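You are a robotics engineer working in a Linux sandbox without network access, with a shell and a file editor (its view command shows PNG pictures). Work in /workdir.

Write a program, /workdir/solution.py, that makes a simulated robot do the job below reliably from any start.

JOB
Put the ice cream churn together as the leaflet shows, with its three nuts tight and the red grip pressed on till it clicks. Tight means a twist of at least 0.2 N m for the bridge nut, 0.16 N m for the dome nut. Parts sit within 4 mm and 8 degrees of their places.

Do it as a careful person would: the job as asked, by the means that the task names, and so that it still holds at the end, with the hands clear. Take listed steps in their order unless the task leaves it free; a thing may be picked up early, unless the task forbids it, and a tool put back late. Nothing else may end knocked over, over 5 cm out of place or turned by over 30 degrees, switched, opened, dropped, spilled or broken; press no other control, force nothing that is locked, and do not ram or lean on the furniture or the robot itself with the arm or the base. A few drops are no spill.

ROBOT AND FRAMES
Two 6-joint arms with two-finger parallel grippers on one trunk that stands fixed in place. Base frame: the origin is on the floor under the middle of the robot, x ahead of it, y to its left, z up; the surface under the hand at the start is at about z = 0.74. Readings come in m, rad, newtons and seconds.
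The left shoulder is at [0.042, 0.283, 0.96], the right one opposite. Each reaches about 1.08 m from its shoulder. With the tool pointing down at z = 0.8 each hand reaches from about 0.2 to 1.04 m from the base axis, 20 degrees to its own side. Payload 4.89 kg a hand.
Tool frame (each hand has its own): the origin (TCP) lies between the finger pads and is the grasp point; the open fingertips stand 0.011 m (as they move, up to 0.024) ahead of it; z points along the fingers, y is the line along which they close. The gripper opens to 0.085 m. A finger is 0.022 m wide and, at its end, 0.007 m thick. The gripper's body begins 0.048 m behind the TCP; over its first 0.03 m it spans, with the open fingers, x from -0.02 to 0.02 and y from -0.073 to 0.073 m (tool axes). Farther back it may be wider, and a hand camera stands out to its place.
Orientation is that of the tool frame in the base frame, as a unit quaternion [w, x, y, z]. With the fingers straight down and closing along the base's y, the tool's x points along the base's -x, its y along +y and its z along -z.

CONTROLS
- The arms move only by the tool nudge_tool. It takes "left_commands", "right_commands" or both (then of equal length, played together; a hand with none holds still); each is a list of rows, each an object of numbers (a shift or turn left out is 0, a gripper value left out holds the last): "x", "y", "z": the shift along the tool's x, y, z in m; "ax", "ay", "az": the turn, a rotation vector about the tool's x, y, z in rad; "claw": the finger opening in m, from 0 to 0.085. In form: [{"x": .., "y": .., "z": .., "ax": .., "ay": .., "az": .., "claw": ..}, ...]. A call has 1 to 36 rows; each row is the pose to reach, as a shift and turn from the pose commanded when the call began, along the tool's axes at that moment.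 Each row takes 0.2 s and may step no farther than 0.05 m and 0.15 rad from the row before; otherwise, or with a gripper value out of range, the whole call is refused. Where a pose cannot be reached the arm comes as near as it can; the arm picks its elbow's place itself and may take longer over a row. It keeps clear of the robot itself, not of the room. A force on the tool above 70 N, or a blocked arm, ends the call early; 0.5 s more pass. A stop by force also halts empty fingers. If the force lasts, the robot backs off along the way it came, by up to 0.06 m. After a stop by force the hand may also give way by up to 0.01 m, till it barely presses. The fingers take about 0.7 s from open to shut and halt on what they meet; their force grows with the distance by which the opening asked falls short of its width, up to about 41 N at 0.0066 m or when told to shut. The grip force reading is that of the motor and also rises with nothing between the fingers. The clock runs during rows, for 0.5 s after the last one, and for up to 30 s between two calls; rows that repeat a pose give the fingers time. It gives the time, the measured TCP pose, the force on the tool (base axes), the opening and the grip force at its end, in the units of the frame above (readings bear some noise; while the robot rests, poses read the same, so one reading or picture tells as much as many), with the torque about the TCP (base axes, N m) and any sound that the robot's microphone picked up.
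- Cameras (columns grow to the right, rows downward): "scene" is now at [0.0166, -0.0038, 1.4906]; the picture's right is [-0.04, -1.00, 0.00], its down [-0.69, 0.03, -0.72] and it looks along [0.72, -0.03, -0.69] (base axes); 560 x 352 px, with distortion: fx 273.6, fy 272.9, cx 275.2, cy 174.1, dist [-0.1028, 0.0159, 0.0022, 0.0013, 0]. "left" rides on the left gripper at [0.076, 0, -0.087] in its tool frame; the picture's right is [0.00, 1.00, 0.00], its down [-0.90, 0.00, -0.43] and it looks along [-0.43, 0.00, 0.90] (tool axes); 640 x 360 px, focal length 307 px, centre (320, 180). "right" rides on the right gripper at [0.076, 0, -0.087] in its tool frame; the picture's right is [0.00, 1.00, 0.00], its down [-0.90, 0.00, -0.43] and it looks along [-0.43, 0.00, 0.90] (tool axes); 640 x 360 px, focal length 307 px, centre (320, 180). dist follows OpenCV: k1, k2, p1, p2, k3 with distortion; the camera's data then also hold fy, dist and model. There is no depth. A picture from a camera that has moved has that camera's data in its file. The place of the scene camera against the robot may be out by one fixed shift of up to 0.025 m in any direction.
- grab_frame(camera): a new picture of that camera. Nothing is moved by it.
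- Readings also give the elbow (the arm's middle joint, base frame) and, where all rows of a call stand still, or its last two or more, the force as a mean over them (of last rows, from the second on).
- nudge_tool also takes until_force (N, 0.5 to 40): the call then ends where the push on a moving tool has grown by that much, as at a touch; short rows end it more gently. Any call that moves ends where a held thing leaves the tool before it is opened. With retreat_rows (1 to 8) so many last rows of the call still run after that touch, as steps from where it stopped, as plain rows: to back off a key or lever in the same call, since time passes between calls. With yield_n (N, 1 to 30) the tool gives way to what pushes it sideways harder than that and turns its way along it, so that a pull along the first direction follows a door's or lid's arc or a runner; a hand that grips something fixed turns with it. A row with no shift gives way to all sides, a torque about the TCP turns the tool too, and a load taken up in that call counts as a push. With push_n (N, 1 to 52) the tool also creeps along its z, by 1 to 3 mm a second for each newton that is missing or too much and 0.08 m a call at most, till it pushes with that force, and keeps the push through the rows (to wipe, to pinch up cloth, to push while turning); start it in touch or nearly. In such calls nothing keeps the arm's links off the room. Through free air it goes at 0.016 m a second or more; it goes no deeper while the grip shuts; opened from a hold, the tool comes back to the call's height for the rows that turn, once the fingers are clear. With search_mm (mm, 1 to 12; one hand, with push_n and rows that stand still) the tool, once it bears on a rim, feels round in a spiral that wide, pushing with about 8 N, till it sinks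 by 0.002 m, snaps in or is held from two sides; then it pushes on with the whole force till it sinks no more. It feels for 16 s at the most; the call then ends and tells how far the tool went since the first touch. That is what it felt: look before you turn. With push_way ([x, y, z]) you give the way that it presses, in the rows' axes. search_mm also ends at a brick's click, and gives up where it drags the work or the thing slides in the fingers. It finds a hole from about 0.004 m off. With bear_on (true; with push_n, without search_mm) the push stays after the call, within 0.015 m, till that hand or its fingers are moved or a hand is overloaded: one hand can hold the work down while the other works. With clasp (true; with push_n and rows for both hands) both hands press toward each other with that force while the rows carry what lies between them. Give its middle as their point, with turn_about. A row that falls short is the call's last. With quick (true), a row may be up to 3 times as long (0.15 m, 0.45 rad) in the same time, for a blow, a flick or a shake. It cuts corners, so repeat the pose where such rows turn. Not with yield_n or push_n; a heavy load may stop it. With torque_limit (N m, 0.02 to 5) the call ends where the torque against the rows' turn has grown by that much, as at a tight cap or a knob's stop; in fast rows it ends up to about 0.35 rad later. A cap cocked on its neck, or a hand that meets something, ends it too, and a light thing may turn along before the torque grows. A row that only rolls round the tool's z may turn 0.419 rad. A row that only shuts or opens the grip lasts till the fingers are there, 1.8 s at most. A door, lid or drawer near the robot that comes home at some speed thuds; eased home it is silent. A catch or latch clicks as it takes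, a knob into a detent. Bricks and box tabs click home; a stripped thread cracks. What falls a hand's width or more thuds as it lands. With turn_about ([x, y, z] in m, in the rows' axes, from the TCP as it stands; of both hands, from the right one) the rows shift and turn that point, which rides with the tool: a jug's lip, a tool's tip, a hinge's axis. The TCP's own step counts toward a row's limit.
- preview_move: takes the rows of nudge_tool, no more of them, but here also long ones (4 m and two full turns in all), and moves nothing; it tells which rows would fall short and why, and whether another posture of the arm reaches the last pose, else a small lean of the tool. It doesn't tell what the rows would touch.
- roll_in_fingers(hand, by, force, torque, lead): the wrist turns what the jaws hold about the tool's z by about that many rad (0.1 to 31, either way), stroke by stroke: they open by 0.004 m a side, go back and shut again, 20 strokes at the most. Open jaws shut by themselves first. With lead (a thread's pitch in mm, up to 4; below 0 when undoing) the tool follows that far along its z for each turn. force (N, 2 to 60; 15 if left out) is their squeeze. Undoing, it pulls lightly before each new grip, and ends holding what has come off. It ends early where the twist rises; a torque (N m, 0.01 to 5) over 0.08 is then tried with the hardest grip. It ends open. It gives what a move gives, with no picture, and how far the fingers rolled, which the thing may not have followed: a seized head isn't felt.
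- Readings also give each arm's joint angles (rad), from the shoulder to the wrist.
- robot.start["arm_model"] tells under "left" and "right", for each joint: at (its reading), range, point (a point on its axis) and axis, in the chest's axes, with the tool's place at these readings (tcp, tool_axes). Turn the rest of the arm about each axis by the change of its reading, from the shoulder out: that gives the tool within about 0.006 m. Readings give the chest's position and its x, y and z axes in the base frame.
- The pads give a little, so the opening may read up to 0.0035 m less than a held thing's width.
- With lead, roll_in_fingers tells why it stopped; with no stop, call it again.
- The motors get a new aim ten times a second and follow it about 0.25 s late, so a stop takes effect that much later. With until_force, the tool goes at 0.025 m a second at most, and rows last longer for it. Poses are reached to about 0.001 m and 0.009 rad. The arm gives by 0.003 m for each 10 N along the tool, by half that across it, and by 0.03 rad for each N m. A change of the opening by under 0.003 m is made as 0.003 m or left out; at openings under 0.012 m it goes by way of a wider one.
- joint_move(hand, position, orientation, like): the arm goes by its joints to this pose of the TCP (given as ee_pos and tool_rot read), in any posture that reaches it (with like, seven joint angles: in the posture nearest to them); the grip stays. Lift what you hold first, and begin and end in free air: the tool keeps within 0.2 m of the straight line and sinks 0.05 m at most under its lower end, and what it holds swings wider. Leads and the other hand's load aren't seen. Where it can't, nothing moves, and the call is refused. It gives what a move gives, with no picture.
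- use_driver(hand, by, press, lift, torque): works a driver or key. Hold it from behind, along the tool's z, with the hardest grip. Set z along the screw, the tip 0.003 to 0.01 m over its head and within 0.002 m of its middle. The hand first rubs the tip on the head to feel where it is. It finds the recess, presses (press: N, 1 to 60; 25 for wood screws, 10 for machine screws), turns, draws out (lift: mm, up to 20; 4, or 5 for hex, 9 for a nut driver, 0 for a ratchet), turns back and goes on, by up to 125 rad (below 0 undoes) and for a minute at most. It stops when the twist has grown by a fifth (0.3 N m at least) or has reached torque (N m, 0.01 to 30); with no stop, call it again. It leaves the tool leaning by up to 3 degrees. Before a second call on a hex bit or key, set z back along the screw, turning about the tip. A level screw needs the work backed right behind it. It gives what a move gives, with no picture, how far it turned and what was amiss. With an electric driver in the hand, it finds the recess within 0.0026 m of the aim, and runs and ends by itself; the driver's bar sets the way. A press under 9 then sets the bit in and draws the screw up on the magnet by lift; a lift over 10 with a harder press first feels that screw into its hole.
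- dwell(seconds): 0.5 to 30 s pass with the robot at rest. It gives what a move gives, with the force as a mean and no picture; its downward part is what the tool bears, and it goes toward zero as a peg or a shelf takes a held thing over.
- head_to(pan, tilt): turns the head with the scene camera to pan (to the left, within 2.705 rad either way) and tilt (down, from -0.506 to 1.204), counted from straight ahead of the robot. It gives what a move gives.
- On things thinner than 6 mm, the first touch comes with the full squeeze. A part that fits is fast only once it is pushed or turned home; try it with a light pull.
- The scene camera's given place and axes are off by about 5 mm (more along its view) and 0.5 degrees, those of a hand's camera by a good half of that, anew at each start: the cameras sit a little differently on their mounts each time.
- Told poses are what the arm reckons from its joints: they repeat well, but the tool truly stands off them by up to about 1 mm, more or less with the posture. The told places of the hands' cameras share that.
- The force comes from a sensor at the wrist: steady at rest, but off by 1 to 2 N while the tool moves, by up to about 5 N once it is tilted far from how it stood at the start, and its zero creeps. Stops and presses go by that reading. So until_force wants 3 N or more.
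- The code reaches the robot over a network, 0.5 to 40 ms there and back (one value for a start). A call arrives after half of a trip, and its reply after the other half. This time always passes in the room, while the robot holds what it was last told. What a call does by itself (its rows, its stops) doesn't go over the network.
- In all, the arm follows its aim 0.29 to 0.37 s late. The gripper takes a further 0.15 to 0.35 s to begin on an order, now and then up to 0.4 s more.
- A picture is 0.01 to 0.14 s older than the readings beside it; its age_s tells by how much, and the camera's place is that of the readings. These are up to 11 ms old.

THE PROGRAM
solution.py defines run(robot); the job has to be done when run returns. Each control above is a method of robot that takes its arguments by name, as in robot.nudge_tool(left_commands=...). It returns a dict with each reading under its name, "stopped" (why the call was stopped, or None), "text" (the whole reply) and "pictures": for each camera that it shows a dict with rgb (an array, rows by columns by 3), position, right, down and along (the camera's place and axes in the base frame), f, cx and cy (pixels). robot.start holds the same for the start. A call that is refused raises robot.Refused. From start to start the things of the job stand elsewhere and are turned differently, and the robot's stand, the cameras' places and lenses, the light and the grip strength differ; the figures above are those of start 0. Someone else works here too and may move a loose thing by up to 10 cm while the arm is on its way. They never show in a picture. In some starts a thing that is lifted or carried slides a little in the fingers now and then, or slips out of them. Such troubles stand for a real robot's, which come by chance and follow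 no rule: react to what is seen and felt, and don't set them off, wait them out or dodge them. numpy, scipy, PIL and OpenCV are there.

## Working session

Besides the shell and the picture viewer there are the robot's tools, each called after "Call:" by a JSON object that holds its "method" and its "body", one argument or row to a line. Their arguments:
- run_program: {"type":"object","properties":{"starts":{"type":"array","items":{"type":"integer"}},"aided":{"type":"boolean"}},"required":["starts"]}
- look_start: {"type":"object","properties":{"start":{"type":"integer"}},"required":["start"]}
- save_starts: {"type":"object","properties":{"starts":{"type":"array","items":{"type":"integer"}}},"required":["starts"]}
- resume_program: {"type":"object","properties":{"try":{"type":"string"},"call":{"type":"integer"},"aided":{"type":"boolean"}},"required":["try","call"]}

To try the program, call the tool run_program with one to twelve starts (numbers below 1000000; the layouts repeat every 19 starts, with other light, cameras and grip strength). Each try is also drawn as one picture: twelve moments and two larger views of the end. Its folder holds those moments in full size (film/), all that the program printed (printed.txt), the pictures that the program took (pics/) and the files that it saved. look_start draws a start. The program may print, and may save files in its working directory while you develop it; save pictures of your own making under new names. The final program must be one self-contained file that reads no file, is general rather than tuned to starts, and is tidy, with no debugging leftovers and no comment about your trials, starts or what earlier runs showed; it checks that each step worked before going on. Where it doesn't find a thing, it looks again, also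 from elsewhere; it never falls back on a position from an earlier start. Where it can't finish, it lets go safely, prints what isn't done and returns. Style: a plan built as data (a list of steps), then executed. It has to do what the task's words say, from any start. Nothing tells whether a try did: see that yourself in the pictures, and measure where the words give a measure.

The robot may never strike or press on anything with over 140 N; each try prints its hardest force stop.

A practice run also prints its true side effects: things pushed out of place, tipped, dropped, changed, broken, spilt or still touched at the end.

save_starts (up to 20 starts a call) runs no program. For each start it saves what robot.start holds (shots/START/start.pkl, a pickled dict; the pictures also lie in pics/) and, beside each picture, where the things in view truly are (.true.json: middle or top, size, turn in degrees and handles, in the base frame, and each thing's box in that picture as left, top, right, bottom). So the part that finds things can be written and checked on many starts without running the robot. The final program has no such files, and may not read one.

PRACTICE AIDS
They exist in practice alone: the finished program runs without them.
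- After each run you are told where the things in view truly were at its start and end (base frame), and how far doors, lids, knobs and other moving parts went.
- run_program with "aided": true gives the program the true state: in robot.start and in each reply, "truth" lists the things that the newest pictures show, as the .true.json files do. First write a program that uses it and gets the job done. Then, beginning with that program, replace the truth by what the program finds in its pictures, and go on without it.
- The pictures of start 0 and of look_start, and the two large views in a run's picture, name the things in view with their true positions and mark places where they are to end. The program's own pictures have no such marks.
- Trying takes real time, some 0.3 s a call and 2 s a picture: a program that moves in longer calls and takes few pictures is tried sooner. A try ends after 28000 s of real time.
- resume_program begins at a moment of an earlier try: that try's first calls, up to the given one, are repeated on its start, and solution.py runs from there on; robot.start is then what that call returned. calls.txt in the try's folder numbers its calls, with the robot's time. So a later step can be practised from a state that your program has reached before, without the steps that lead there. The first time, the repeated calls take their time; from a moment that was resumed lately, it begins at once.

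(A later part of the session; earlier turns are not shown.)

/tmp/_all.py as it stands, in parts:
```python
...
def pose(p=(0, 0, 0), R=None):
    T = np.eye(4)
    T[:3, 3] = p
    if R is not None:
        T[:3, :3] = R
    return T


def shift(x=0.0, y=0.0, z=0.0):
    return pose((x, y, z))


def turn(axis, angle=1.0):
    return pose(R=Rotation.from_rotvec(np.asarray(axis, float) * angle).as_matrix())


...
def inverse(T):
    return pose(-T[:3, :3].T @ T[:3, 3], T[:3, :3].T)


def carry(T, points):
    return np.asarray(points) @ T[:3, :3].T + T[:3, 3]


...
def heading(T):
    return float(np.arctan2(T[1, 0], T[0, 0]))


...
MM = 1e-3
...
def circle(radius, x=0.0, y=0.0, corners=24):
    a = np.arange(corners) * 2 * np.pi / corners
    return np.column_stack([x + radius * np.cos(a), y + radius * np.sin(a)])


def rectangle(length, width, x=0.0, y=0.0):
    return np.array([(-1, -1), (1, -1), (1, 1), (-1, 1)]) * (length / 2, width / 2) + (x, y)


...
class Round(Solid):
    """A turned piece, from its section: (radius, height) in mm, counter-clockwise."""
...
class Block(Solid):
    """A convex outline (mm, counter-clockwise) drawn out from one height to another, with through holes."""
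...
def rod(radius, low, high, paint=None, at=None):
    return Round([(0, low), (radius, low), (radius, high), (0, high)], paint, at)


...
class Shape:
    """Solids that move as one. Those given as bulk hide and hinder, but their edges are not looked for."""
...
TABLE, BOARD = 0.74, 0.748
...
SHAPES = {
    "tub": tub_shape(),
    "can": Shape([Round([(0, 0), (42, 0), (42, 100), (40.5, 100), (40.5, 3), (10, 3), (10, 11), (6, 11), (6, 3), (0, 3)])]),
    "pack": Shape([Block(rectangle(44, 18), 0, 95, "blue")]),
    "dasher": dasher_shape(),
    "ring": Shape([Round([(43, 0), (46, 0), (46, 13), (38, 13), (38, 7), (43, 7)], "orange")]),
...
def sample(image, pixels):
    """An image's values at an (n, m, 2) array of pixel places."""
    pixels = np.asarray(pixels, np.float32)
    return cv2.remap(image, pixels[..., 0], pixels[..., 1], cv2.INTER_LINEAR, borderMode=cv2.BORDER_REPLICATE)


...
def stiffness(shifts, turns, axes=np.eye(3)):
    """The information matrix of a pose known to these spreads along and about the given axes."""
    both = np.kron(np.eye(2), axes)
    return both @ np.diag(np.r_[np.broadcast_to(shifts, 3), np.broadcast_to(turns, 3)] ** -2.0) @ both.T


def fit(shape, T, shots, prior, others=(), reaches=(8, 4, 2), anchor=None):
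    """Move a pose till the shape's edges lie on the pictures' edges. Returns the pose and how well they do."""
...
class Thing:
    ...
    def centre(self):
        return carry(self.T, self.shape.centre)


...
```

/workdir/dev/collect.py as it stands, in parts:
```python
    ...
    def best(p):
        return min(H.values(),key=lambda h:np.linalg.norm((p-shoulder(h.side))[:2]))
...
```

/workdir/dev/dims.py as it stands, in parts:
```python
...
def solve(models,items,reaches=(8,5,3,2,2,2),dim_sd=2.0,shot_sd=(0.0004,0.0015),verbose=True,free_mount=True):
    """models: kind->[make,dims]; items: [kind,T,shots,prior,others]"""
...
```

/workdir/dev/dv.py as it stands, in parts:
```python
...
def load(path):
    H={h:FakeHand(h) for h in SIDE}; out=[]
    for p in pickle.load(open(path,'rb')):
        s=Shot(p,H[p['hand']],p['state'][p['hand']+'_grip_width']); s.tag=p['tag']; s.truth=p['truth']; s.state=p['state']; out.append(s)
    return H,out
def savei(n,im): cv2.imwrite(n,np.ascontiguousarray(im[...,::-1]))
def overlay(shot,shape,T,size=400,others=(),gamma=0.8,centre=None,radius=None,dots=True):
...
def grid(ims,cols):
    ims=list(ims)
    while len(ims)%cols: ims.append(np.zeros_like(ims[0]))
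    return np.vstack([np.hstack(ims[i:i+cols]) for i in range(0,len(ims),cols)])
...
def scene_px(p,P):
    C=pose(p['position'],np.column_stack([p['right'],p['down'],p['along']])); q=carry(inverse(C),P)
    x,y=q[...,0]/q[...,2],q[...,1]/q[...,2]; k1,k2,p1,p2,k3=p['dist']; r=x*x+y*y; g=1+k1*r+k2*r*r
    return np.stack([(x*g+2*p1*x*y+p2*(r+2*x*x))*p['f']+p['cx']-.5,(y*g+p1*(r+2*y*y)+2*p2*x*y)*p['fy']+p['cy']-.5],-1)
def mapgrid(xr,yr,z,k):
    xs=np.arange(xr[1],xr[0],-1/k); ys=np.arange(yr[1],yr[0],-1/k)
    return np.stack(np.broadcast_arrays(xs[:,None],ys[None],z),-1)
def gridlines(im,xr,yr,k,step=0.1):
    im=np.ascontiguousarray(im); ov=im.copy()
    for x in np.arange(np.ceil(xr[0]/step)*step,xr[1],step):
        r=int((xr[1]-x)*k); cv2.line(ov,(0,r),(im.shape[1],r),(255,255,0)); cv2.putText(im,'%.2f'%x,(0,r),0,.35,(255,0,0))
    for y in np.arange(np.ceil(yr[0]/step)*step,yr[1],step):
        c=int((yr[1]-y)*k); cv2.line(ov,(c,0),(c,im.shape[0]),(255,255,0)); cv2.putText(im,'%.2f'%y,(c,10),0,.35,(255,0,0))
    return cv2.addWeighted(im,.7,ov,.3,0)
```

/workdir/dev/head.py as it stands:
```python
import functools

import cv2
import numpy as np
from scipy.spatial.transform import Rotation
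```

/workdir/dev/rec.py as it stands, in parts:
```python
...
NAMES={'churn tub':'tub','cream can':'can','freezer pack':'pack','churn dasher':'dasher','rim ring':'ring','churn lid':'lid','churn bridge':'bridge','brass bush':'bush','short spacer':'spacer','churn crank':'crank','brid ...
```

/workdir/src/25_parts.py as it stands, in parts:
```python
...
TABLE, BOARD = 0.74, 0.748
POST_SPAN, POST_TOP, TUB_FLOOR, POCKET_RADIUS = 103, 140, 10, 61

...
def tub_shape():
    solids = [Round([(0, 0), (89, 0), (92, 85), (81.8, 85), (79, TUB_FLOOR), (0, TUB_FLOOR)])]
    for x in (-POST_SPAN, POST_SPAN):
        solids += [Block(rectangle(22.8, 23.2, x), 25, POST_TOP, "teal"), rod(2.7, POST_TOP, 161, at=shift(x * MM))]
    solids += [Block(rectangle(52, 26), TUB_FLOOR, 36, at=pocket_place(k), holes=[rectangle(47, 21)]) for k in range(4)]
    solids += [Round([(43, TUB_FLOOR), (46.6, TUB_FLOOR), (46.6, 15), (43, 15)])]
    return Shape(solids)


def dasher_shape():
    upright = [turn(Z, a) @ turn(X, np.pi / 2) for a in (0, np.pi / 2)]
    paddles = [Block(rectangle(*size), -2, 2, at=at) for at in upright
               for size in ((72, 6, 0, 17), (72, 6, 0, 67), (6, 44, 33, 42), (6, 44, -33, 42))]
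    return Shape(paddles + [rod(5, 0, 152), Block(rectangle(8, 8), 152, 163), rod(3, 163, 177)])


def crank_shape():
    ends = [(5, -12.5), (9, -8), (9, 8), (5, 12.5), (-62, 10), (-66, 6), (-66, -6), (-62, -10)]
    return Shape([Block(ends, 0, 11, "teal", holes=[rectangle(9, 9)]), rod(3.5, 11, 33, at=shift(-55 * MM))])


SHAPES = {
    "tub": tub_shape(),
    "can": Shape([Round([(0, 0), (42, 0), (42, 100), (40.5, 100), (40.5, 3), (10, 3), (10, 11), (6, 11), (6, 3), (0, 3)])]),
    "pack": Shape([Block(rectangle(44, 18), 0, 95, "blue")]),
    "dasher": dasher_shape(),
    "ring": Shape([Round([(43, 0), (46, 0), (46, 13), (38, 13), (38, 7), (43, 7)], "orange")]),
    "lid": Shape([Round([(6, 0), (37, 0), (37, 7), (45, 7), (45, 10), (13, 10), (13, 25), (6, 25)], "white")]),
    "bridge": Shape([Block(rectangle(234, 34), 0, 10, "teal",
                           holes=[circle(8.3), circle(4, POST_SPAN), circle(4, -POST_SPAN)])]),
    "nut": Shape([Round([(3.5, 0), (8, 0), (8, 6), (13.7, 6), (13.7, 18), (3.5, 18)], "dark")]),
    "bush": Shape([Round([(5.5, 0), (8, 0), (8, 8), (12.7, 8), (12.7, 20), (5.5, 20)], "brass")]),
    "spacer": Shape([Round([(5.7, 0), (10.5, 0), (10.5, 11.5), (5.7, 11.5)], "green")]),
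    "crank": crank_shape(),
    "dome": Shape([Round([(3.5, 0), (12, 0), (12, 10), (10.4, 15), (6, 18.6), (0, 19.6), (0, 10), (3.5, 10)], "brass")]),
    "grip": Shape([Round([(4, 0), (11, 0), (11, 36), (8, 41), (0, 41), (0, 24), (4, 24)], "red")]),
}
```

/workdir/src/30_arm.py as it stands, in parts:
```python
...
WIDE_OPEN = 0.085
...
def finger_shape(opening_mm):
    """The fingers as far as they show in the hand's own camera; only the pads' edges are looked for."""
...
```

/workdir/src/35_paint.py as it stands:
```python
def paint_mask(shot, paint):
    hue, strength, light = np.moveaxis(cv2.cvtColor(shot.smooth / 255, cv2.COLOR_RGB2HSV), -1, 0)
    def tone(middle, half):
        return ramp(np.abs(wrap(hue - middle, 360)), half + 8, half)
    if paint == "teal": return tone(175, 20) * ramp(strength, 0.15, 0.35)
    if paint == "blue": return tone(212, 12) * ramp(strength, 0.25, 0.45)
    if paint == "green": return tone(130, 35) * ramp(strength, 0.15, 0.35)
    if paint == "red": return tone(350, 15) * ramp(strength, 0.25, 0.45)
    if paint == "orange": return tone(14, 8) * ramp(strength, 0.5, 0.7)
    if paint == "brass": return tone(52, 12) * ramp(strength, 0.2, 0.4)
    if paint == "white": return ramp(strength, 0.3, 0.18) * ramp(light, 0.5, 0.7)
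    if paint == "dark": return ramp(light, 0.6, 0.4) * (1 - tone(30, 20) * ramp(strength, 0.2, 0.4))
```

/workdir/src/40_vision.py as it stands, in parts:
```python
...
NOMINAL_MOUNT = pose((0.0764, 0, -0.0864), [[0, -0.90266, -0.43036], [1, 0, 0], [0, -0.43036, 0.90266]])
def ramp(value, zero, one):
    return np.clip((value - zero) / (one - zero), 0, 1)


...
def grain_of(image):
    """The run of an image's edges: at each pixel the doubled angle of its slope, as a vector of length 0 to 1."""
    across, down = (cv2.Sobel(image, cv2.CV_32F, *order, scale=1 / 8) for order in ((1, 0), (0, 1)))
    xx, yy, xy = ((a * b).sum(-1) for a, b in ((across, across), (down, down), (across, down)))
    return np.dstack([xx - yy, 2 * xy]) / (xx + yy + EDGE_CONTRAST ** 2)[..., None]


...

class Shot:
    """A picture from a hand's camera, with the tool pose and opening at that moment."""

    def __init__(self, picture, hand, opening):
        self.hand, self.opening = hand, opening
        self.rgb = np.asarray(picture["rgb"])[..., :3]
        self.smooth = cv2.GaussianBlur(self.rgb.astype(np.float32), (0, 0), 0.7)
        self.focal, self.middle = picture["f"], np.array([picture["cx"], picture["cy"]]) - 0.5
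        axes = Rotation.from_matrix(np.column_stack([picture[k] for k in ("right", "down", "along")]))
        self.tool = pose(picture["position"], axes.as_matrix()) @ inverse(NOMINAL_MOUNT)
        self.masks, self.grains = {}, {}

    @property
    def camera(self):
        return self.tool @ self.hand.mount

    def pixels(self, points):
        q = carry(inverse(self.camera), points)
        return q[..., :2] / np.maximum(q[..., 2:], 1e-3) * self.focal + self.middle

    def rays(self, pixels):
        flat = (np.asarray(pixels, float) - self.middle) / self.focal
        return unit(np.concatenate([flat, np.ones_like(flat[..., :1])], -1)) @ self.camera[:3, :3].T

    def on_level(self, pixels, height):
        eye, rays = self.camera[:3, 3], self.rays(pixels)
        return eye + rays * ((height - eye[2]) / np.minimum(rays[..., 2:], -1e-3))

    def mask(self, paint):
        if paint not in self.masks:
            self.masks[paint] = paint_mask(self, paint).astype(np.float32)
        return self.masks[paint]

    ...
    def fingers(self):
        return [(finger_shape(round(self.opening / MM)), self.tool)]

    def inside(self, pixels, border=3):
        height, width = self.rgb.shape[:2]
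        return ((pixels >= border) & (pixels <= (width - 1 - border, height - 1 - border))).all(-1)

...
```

```bash
cd /workdir && cat > dev/dims2.py <<'E'
exec(open('/workdir/dev/dims.py').read())
exec(open('/workdir/dev/rec.py').read())
Ms=pickle.load(open('dev/mounts.pkl','rb'))
def groups():
    for r in ('006_start12','006_start15'):
        H,S=load(f'/workdir/runs/{r}/shots.pkl'); raw=pickle.load(open(f'/workdir/runs/{r}/shots.pkl','rb'))
        for k,h in H.items(): h.mount=Ms[r][k]
        G={}
        for s,p in zip(S,raw):
            if p['tag'] in SHAPES and p['tag']!='tub': G.setdefault((p['tag'],tuple(p['note'])),[]).append(s)
        for (k,note),ss in G.items():
            c=[t for s in ss for t in s.truth if NAMES.get(t['name'])==k]; c.sort(key=lambda t:np.linalg.norm(np.array(t['centre'])-note))
            if c: yield k,c[0],ss
def can(ro,ri,h,fl,bo,bi,bh): return Shape([Round([(0, 0), (ro, 0), (ro, h), (ri, h), (ri, fl), (bo, fl), (bo, bh), (bi, bh), (bi, fl), (0, fl)])])
def pack(l,w,h): return Shape([Block(rectangle(l,w),0,h,'blue')])
def dasher(W,t,z0,z1,z2,z3,bar,r,h1,sq,h2,sr,h3):
    upright = [turn(Z, a) @ turn(X, np.pi / 2) for a in (0, np.pi / 2)]
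    paddles = [Block(rectangle(*size), -t/2, t/2, at=at) for at in upright
               for size in ((W, z1-z0, 0, (z0+z1)/2), (W, z3-z2, 0, (z2+z3)/2), (bar, z2-z1, (W-bar)/2, (z1+z2)/2), (bar, z2-z1, -(W-bar)/2, (z1+z2)/2))]
    return Shape(paddles + [rod(r, 0, h1), Block(rectangle(sq, sq), h1, h2), rod(sr, h2, h3)])
def ring(a,ro,h,ri,hi): return Shape([Round([(a, 0), (ro, 0), (ro, h), (ri, h), (ri, hi), (a, hi)], "orange")])
def lid(b,sp,h0,ro,h1,kr,h2): return Shape([Round([(b, 0), (sp, 0), (sp, h0), (ro, h0), (ro, h1), (kr, h1), (kr, h2), (b, h2)], "white")])
def bridge(l,w,h,c,e,span): return Shape([Block(rectangle(l, w), 0, h, "teal",holes=[circle(c), circle(e, span), circle(e, -span)])])
def step(paint): return lambda b,n,h0,ro,h1: Shape([Round([(b, 0), (n, 0), (n, h0), (ro, h0), (ro, h1), (b, h1)], paint)])
def spacer(b,ro,h): return Shape([Round([(b, 0), (ro, 0), (ro, h), (b, h)], "green")])
def crank(a,a2,w,w2,e,e2,v,v2,h,sq,pr,ph,px):
    ends = [(a2, -w), (a, -w2), (a, w2), (a2, w), (-e2, v), (-e, v2), (-e, -v2), (-e2, -v)]
    return Shape([Block(ends, 0, h, "teal", holes=[rectangle(sq, sq)]), rod(pr, h, ph, at=shift(-px * MM))])
M={'can':[can,dict(ro=42,ri=40.5,h=100,fl=3,bo=10,bi=6,bh=11)],'pack':[pack,dict(l=44,w=18,h=95)],
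 'dasher':[dasher,dict(W=72,t=4,z0=14,z1=20,z2=64,z3=70,bar=6,r=5,h1=152,sq=8,h2=163,sr=3,h3=177)],
 'ring':[ring,dict(a=43,ro=46,h=13,ri=38,hi=7)],'lid':[lid,dict(b=6,sp=37,h0=7,ro=45,h1=10,kr=13,h2=25)],
 'bridge':[bridge,dict(l=234,w=34,h=10,c=8.3,e=4,span=103)],'nut':[step('dark'),dict(b=3.5,n=8,h0=6,ro=13.7,h1=18)],
 'bush':[step('brass'),dict(b=5.5,n=8,h0=8,ro=12.7,h1=20)],'spacer':[spacer,dict(b=5.7,ro=10.5,h=11.5)],
 'crank':[crank,dict(a=12,a2=8,w=12.5,w2=8,e=66,e2=62,v=10,v2=6,h=11,sq=9,pr=3.5,ph=33,px=55)]}
def items_of(kinds):
    out=[]
    for k,t,ss in groups():
        if k in kinds and t['tilt']==0:
            sh=M[k][0](**M[k][1]); best=None
            for flip in ((0,np.pi) if k=='crank' else (0,)):
                T=pose((*t['centre'][:2],t['foot_top_z'][0]))@turn(Z,np.radians(t['yaw'])+flip)@shift(-sh.centre[0])
                P=stiffness((.002,.002,.0001),(.0005,.0005,.02)); T,a=fit(sh,T,ss,P,reaches=(6,3))
                if best is None or a>best[0]: best=(a,[k,T,ss,P],flip)
            out.append(best[1]); print(k,round(best[0],2),best[2])
    return out
E
cat > /tmp/a.py <<'E'
exec(open('/workdir/dev/dims2.py').read())
kinds=['can','dasher','ring','lid','bridge','pack']
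items=items_of(kinds)
M={k:M[k] for k in kinds}
solve(M,items,reaches=(6,4,3,2,2,1.5),free_mount=False)
ims=[]
for k in kinds[:4]:
    it=[i for i in items if i[0]==k][-1]
    ims+=[overlay(s,M[k][0](**M[k][1]),it[1],480,gamma=0.8) for s in it[2][:3]]
savei('v/a.png',grid(ims,4))
E
time python3 /tmp/a.py
```

```text
can 0.56 0
pack 0.28 0
pack 0.25 0
dasher 0.38 0
ring 0.35 0
lid 0.53 0
bridge 0.6 0
can 0.67 0
pack 0.24 0
pack 0.24 0
dasher 0.38 0
ring 0.33 0
lid 0.53 0
bridge 0.41 0
can ro=41.76(0.05) ri=40.09(0.05) h=100.42(0.12) fl=4.39(0.34) bo=10.46(0.17) bi=5.22(0.12) bh=12.32(0.45)
dasher W=72.05(0.15) t=3.73(0.06) z0=15.36(0.37) z1=15.38(0.37) z2=72.80(0.29) z3=72.86(0.29) bar=8.76(0.08) r=4.90(0.04) h1=156.79(0.27) sq=6.74(0.12) h2=167.26(0.24) sr=2.26(0.10) h3=176.99(0.23)
ring a=42.83(0.13) ro=46.75(0.06) h=12.03(0.09) ri=38.47(0.05) hi=8.86(0.11)
lid b=5.48(0.05) sp=32.21(0.50) h0=8.87(0.30) ro=45.13(0.08) h1=8.94(0.30) kr=13.74(0.05) h2=24.07(0.28)
bridge l=233.57(0.32) w=33.57(0.06) h=9.59(0.05) c=8.37(0.08) e=3.79(0.06) span=102.87(0.16)
pack l=42.35(0.06) w=15.53(0.06) h=92.10(0.09)
left [-1.111 -1.108  1.626 -4.861  3.197  0.203] [0.001 0.001 0.001 0.001 0.001 0.001]
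right [-1.053  3.47   3.792  5.13   4.416  7.206] [0.001 0.001 0.001 0.001 0.001 0.001]
left [-6.49   0.491  3.957 -5.604 -2.382 -0.343] [0.001 0.001 0.001 0.001 0.001 0.001]
right [-1.051  0.026 -4.824  3.901  3.993  5.242] [0.001 0.001 0.001 0.001 0.001 0.001]
shot rms [0.32  0.242 0.39  0.852 1.391 0.532] agree 0.5500067082220317
real	0m15.337s
user	0m15.158s
sys	0m0.523s
```

View /workdir/v/a.png

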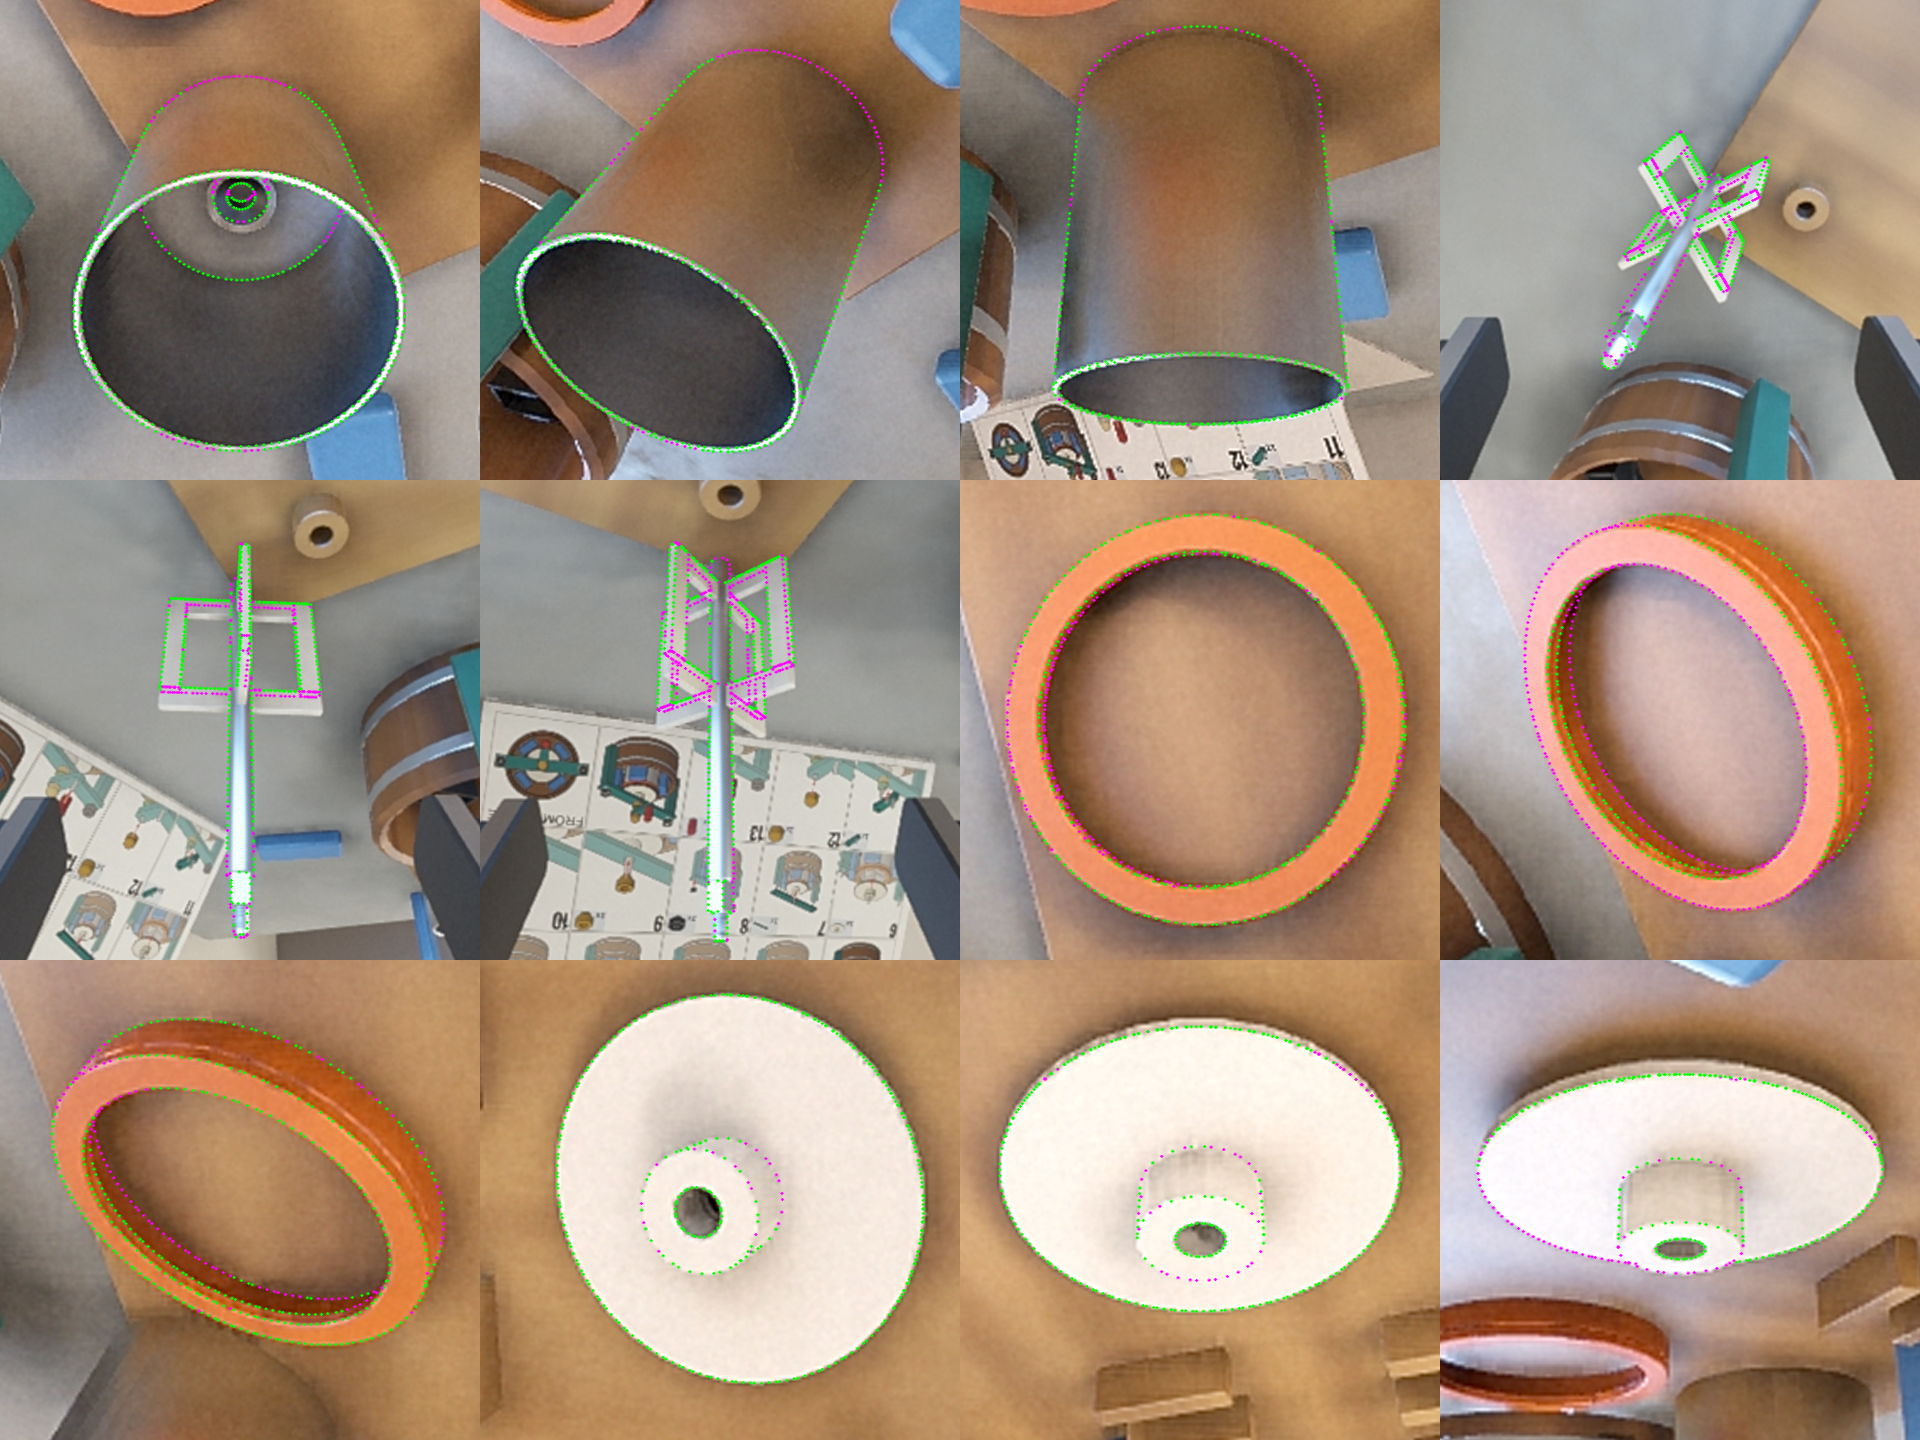

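```bash
cd /workdir && cat > /tmp/a.py <<'E'
exec(open('/workdir/dev/dims2.py').read())
M['dasher'][1].update(z0=15,z1=23,z2=73,z3=81,bar=8.5,h1=157,h2=167,sq=7)
kinds=['nut','bush','spacer','crank','dasher']
items=items_of(kinds)
M={k:M[k] for k in kinds}
solve(M,items,reaches=(6,4,3,2,2,1.5),free_mount=False)
ims=[]
for k in kinds[:4]:
    it=[i for i in items if i[0]==k][-1 if k!='spacer' else 0]
    ims+=[overlay(s,M[k][0](**M[k][1]),it[1],480,gamma=0.8) for s in it[2][:3]]
savei('v/a.png',grid(ims,4))
E
time python3 /tmp/a.py
```

```text
dasher 0.53 0
spacer 0.28 0
crank 0.39 3.141592653589793
nut 0.38 0
dasher 0.5 0
bush 0.32 0
spacer 0.45 0
nut 0.37 0
nut b=3.00(0.06) n=6.70(0.38) h0=6.77(0.31) ro=13.59(0.05) h1=17.56(0.28)
bush b=5.74(0.08) n=7.45(0.45) h0=8.17(0.43) ro=12.60(0.05) h1=20.13(0.37)
spacer b=5.40(0.05) ro=10.43(0.04) h=10.47(0.08)
crank a=12.89(0.15) a2=8.02(0.30) w=12.61(0.06) w2=9.44(0.21) e=65.32(0.19) e2=60.78(0.25) v=10.03(0.06) v2=5.70(0.15) h=11.52(0.10) sq=7.76(0.15) pr=2.96(0.04) ph=32.87(0.13) px=54.83(0.18)
dasher W=72.01(0.14) t=3.83(0.05) z0=15.55(0.38) z1=25.64(0.36) z2=72.97(0.29) z3=83.15(0.27) bar=8.74(0.07) r=4.91(0.04) h1=156.92(0.28) sq=6.77(0.12) h2=167.37(0.24) sr=2.04(0.09) h3=177.02(0.22)
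right [-1.053  3.47   3.792  5.13   4.416  7.206] [0.001 0.001 0.001 0.001 0.001 0.001]
right [-1.051  0.026 -4.824  3.901  3.993  5.242] [0.001 0.001 0.001 0.001 0.001 0.001]
shot rms [0.241 0.173 0.179 0.491 0.598 0.491] agree 0.5062901389956835
real	0m7.795s
user	0m7.738s
sys	0m0.379s
```

View /workdir/v/a.png

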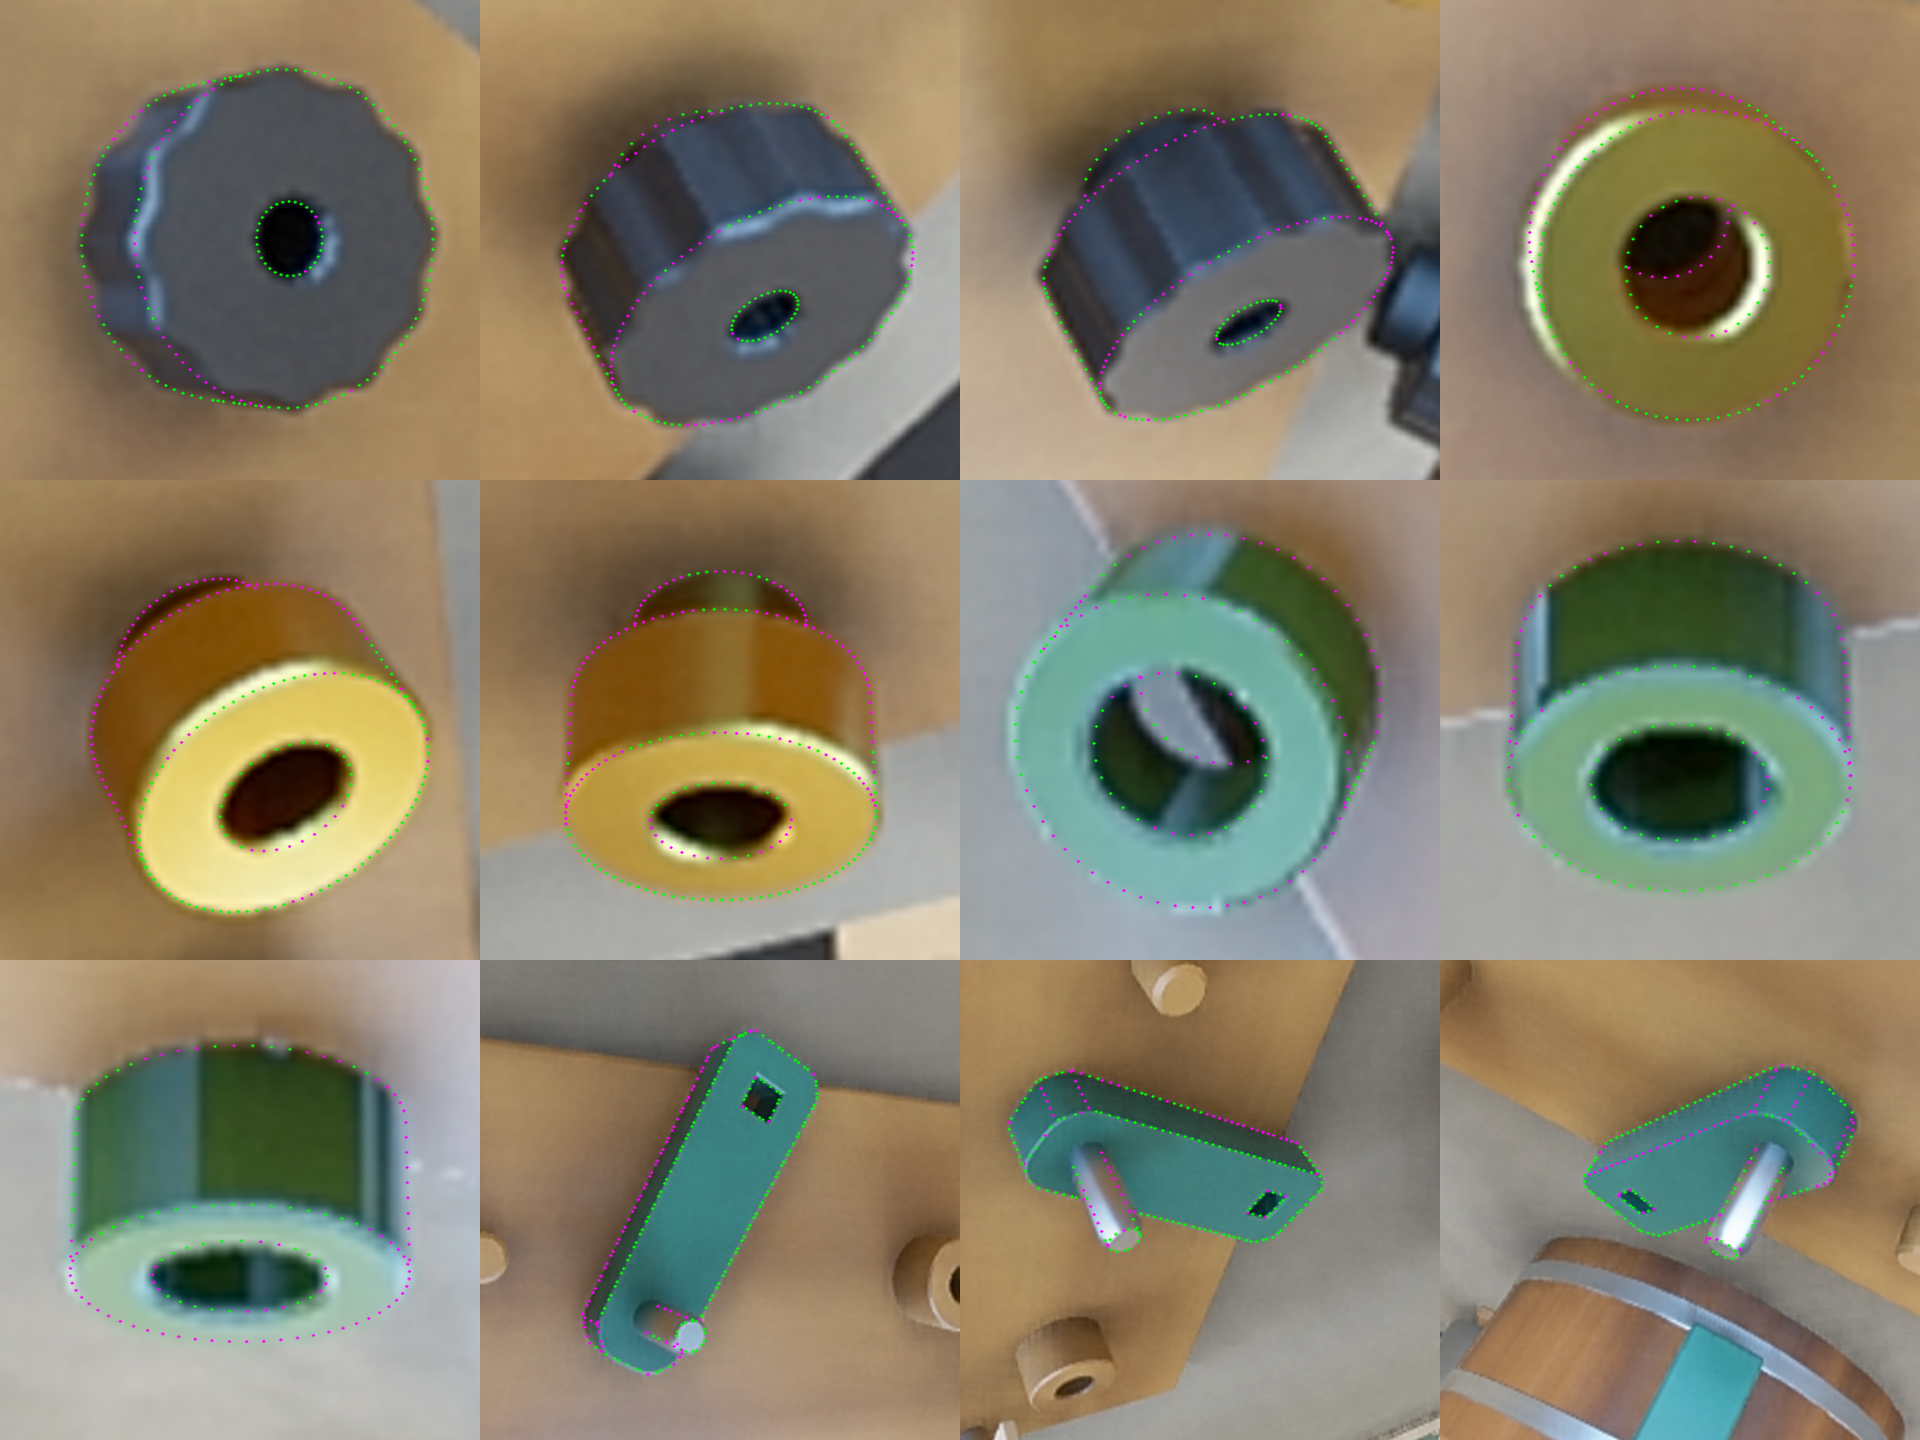

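```bash
cd /workdir && python3 - <<'E'
p='src/25_parts.py'; s=open(p).read()
a=s.index('def dasher_shape'); 
s=s[:a]+'''def dasher_shape():
    upright = [turn(Z, a) @ turn(X, np.pi / 2) for a in (0, np.pi / 2)]
    paddles = [Block(rectangle(*size), -2, 2, at=at) for at in upright
               for size in ((72, 10, 0, 20.5), (72, 10, 0, 78), (9, 47.5, 31.5, 49.25), (9, 47.5, -31.5, 49.25))]
    return Shape(paddles + [rod(5, 0, 157), Block(rectangle(7, 7), 157, 167.5), rod(2.3, 167.5, 177)])


def crank_shape():
    side = [(-65.2, -5), (-63.5, -8.5), (-60, -10), (7, -12.6), (11.2, -11), (12.9, -7.5)]
    plate = Block(side + [(x, -y) for x, y in side[::-1]], 0, 11.6, "teal", holes=[rectangle(7.8, 7.8)])
    return Shape([plate, rod(3.2, 11.6, 33, at=shift(-CRANK_THROW * MM))])


def pack_shape():
    corner = circle(3, corners=12)[:4] + (19, 5.8)
    half = np.vstack([corner, corner[::-1] * (-1, 1)])
    return Shape([Block(np.vstack([half, -half]), 0.7, 94.3, "blue")])


SHAPES = {
    "tub": tub_shape(),
    "can": Shape([Round([(0, 0), (41.9, 0), (41.9, 100), (40.1, 100), (40.1, 4), (10.5, 4), (10.5, 13), (5.4, 13),
                         (5.4, 4), (0, 4)])]),
    "pack": pack_shape(),
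    "dasher": dasher_shape(),
    "ring": Shape([Round([(42.8, 0), (46.8, 0), (46.8, 12.2), (38.5, 12.2), (38.5, 8.8), (42.8, 8.8)], "orange")]),
    "lid": Shape([Round([(5.5, 0), (37, 0), (37, 5), (45, 5), (45, 9), (13.8, 9), (13.8, 24.5), (5.5, 24.5)], "white")]),
    "bridge": Shape([Block(rectangle(233.6, 33.7), 0, 9.8, "teal",
                           holes=[circle(8.4), circle(3.8, POST_SPAN), circle(3.8, -POST_SPAN)])]),
    "nut": Shape([Round([(3.1, 0), (7, 0), (7, 7), (13.6, 7), (13.6, 17.8), (3.1, 17.8)], "dark")]),
    "bush": Shape([Round([(5.5, 0), (7.7, 0), (7.7, 8), (12.7, 8), (12.7, 20), (5.5, 20)], "brass")]),
    "spacer": Shape([Round([(5.4, 0), (10.5, 0), (10.5, 10.8), (5.4, 10.8)], "green")]),
    "crank": crank_shape(),
    "dome": Shape([Round([(3, 0), (11.7, 0), (11.7, 10), (10.4, 15), (6, 18.6), (0, 19.6), (0, 10), (3, 10)], "brass")]),
    "grip": Shape([Round([(3.6, 0), (10.5, 0), (12, 34), (9.5, 41.5), (0, 41.5), (0, 24), (3.6, 24)], "red")]),
}


'''
s=s.replace("= 103, 140, 10, 61","= 103, 140, 12, 61").replace("POCKET_RADIUS = 103","POCKET_RADIUS, CRANK_THROW = 103").replace("12, 61\n","12, 61, 55\n").replace("(46.6, 15), (43, 15)","(46.6, 15.5), (43, 15.5)")
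open(p,'w').write(s)
E
cat > /tmp/a.py <<'E'
exec(open('/workdir/dev/dv.py').read())
ims=[]
for st in (0,2,4,7,9,11,14,17):
    S=pickle.load(open(f'shots/{st}/start.pkl','rb')); p=S['pictures']['scene']
    G=mapgrid((-0.1,1.6),(-1.3,1.0),0.74,200); px=scene_px(p,G)
    im=sample(np.asarray(p['rgb'])[...,:3],px); ims.append(gridlines(im,(-0.1,1.6),(-1.3,1.0),200,0.5))
    print(st,S['head pan, tilt'],S['left_ee_pos'],S['right_ee_pos'])
savei('v/a.png',grid(ims,4))
E
time python3 /tmp/a.py
```

```text
0 [-0.037, 0.768] [0.5134, 0.2255, 1.0222] [0.6756, -0.3229, 1.0764]
2 [-0.651, 0.761] [0.4704, -0.0594, 1.1074] [0.2052, -0.7906, 1.0758]
4 [0.056, 0.787] [0.5251, 0.1959, 1.1116] [0.5908, -0.2691, 1.0116]
7 [0.019, 0.724] [0.5241, 0.1985, 1.0661] [0.5785, -0.265, 1.036]
9 [0.0, 0.74] [0.61, 0.2978, 1.1139] [0.5181, -0.2134, 1.1135]
11 [0.061, 0.763] [0.627, 0.2504, 1.0804] [0.6499, -0.254, 1.0972]
14 [-0.068, 0.731] [0.5848, 0.1973, 1.1069] [0.6389, -0.4262, 1.0698]
17 [-0.003, 0.742] [0.6494, 0.2409, 1.061] [0.6482, -0.287, 1.0485]
real	0m0.744s
user	0m0.890s
sys	0m0.052s
```

View /workdir/v/a.png

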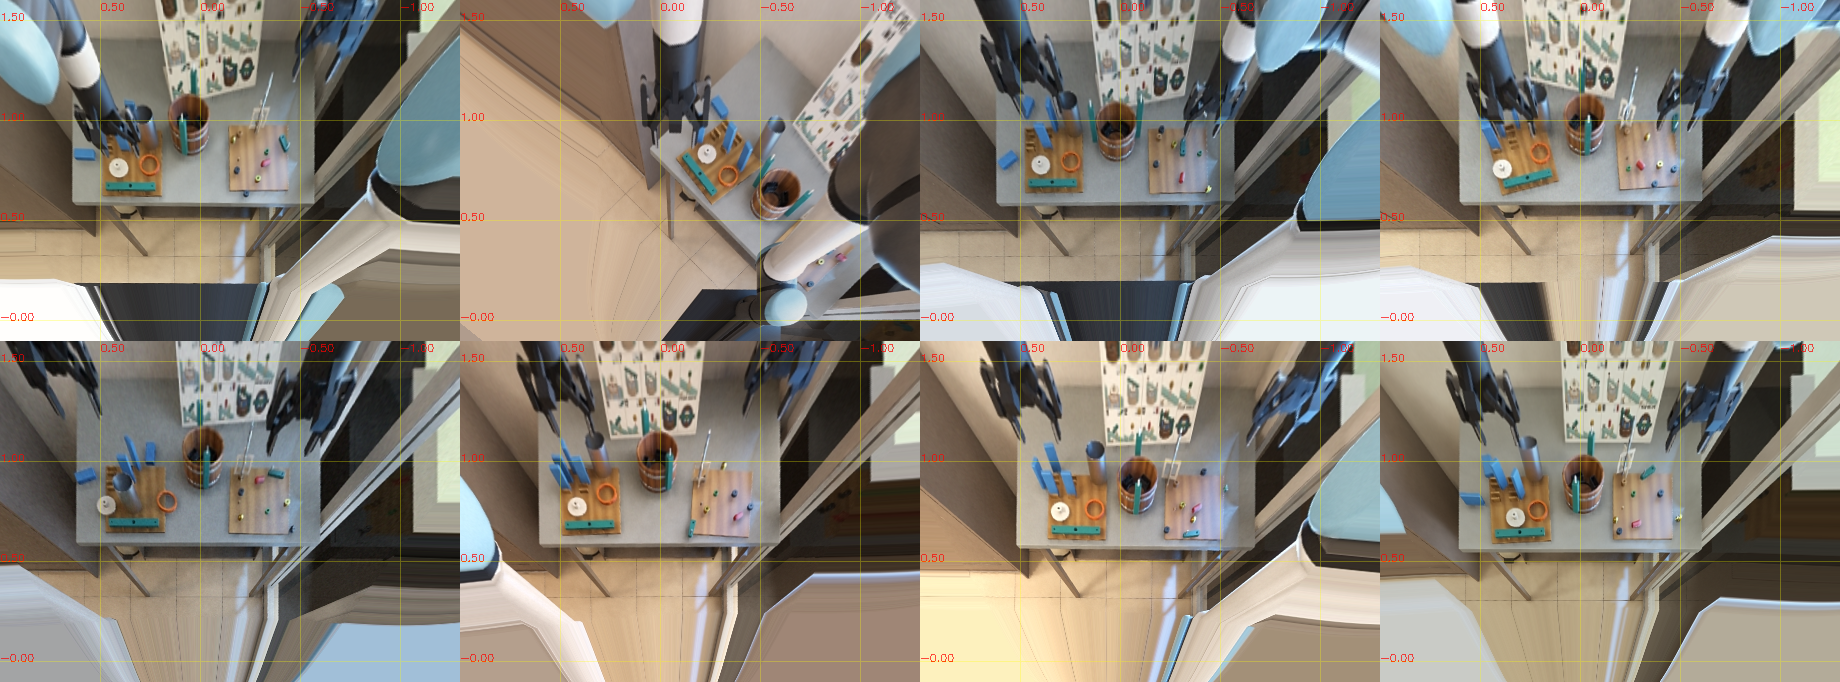

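```bash
cd /workdir && python3 - <<'E'
p='src/40_vision.py'; s=open(p).read()
a=s.index('class Shot:'); b=s.index('    def pixels(self')
s=s[:a]+'''class Shot:
    """A picture with its camera's place. That of a hand's camera follows from the tool pose and the mount."""

    def __init__(self, picture, hand=None, opening=WIDE_OPEN):
        self.hand, self.opening = hand, opening
        self.rgb = np.ascontiguousarray(np.asarray(picture["rgb"])[..., :3])
        self.focal, self.middle = picture["f"], np.array([picture["cx"], picture["cy"]]) - 0.5
        if "dist" in picture:
            lens, pinhole = (np.array([[self.focal, 0, self.middle[0]], [0, fy, self.middle[1]], [0, 0, 1]])
                             for fy in (picture["fy"], self.focal))
            self.rgb = cv2.undistort(self.rgb, lens, np.array(picture["dist"], float), None, pinhole)
        self.smooth = cv2.GaussianBlur(self.rgb.astype(np.float32), (0, 0), 0.7)
        axes = Rotation.from_matrix(np.column_stack([picture[k] for k in ("right", "down", "along")]))
        self.tool = pose(picture["position"], axes.as_matrix()) @ inverse(NOMINAL_MOUNT)
        self.masks, self.grains = {}, {}

    @property
    def camera(self):
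        return self.tool @ (self.hand.mount if self.hand else NOMINAL_MOUNT)

'''+s[b:]
s=s.replace("return [(finger_shape(round(self.opening / MM)), self.tool)]","return [(finger_shape(round(self.opening / MM)), self.tool)] if self.hand else []")
s=s.replace('''    def mask(self, paint):''','''    def plan(self, image, points):
        """One of this picture's images at a grid of points in space; zero where the picture doesn't show them."""
        pixels = self.pixels(points)
        shown = self.inside(pixels) * sample(self.clear_view(), pixels)
        values = sample(image, np.clip(pixels, -1, 2000))
        return values * (shown if values.ndim == 2 else shown[..., None]).astype(np.float32)

    def clear_view(self):
        """One where the picture shows the room, zero where it shows the fingers."""
        if "clear" not in self.masks:
            self.masks["clear"] = np.ones(self.rgb.shape[:2], np.float32)
            for shape, T in self.fingers():
                self.masks["clear"] -= cv2.dilate(self.cover(shape, T), np.ones((7, 7)))
        return self.masks["clear"]

    def cover(self, shape, T):
        """The part of the picture that a shape covers, taking each of its solids as convex."""
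        covered = np.zeros(self.rgb.shape[:2], np.float32)
        for solid in shape.solids:
            pixels = np.clip(self.pixels(carry(T, solid.samples[::3, 0])), -3000, 3000)
            cv2.fillConvexPoly(covered, cv2.convexHull(np.round(pixels * 8).astype(np.int32)), 1, shift=3)
        return covered

    def mask(self, paint):''',1)
open(p,'w').write(s)
p='src/35_paint.py'; s=open(p).read()
s=s.replace('''    if paint == "teal"''','''    if paint == "grey": return ramp(strength, 0.3, 0.15) * ramp(light, 0.22, 0.35)
    if paint == "teal"''',1)
open(p,'w').write(s)
E
cat > src/60_find.py <<'E'
# ----------------------------------------------------------------------------- finding things

TABLE_WIDTH, TABLE_DEPTH = 1.2, 0.85


def grid_over(T, xs, ys):
    return carry(T, np.stack(np.broadcast_arrays(xs[:, None], ys[None], 0.0), -1))


def find_table(shots):
    """The pose of the middle of the table's front edge, x pointing over the table, and how well it shows."""
    cell, band = 0.01, 4
    xs, ys = np.arange(0.25, 1.45, cell), np.arange(-1.1, 1.1, cell)
    top = np.pad(np.ones((50, round(TABLE_WIDTH / cell)), np.float32), ((band, 0), (band, band)))
    border = top - cv2.blur(top, (2 * band + 1,) * 2, borderType=cv2.BORDER_REPLICATE)
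    sides = grain_of(255 * cv2.GaussianBlur(top, (0, 0), 0.7)[..., None])[..., 0]
    best = (-np.inf, None)
    for yaw in np.radians(np.arange(-90, 90.1, 1.5)):
        T = shift(z=TABLE) @ turn(Z, yaw)
        grid, score = grid_over(T, xs, ys), 0
        for shot in shots:
            runs = grain_of(shot.plan(shot.smooth, grid))[..., 0] * cv2.erode(shot.plan(shot.clear_view(), grid), None)
            score += cv2.matchTemplate(shot.plan(shot.mask("grey"), grid), border, cv2.TM_CCORR) / border.clip(0).sum()
            score += cv2.matchTemplate(runs, sides, cv2.TM_CCORR) / np.abs(sides).sum()
        row, column = np.unravel_index(score.argmax(), score.shape)
        if score.max() > best[0]:
            best = score.max(), T @ shift(xs[row + band] - cell / 2, ys[column + band] + (TABLE_WIDTH - cell) / 2)
    return best[1], best[0] / len(shots)


E
cat > /tmp/a.py <<'E'
exec(open('/workdir/dev/dv.py').read())
ims=[]
for st in range(19):
    S=pickle.load(open(f'shots/{st}/start.pkl','rb')); s=Shot(S['pictures']['scene']); t0=time.time()
    T,sc=find_table([s]); print(st,T[:2,3],np.degrees(heading(T)).round(1),round(sc,2),round(time.time()-t0,2))
    im=s.rgb.copy(); cv2.polylines(im,[s.pixels(carry(T,[(.85,.6,0),(0,.6,0),(0,-.6,0),(.85,-.6,0)])).round().astype(np.int32)],False,(255,0,0)); ims.append(im[40:290,60:500])
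savei('v/a.png',grid(ims[:12],4))
E
time python3 /tmp/a.py
```

```text
Traceback (most recent call last):
  File "/tmp/a.py", line 5, in <module>
    T,sc=find_table([s]); print(st,T[:2,3],np.degrees(heading(T)).round(1),round(sc,2),round(time.time()-t0,2))
         ~~~~~~~~~~^^^^^
  File "/tmp/_all.py", line 971, in find_table
    score += cv2.matchTemplate(runs, sides, cv2.TM_CCORR) / np.abs(sides).sum()
ValueError: operands could not be broadcast together with shapes (67,93) (120,167) (67,93) 

real	0m0.529s
user	0m0.692s
sys	0m0.031s
```

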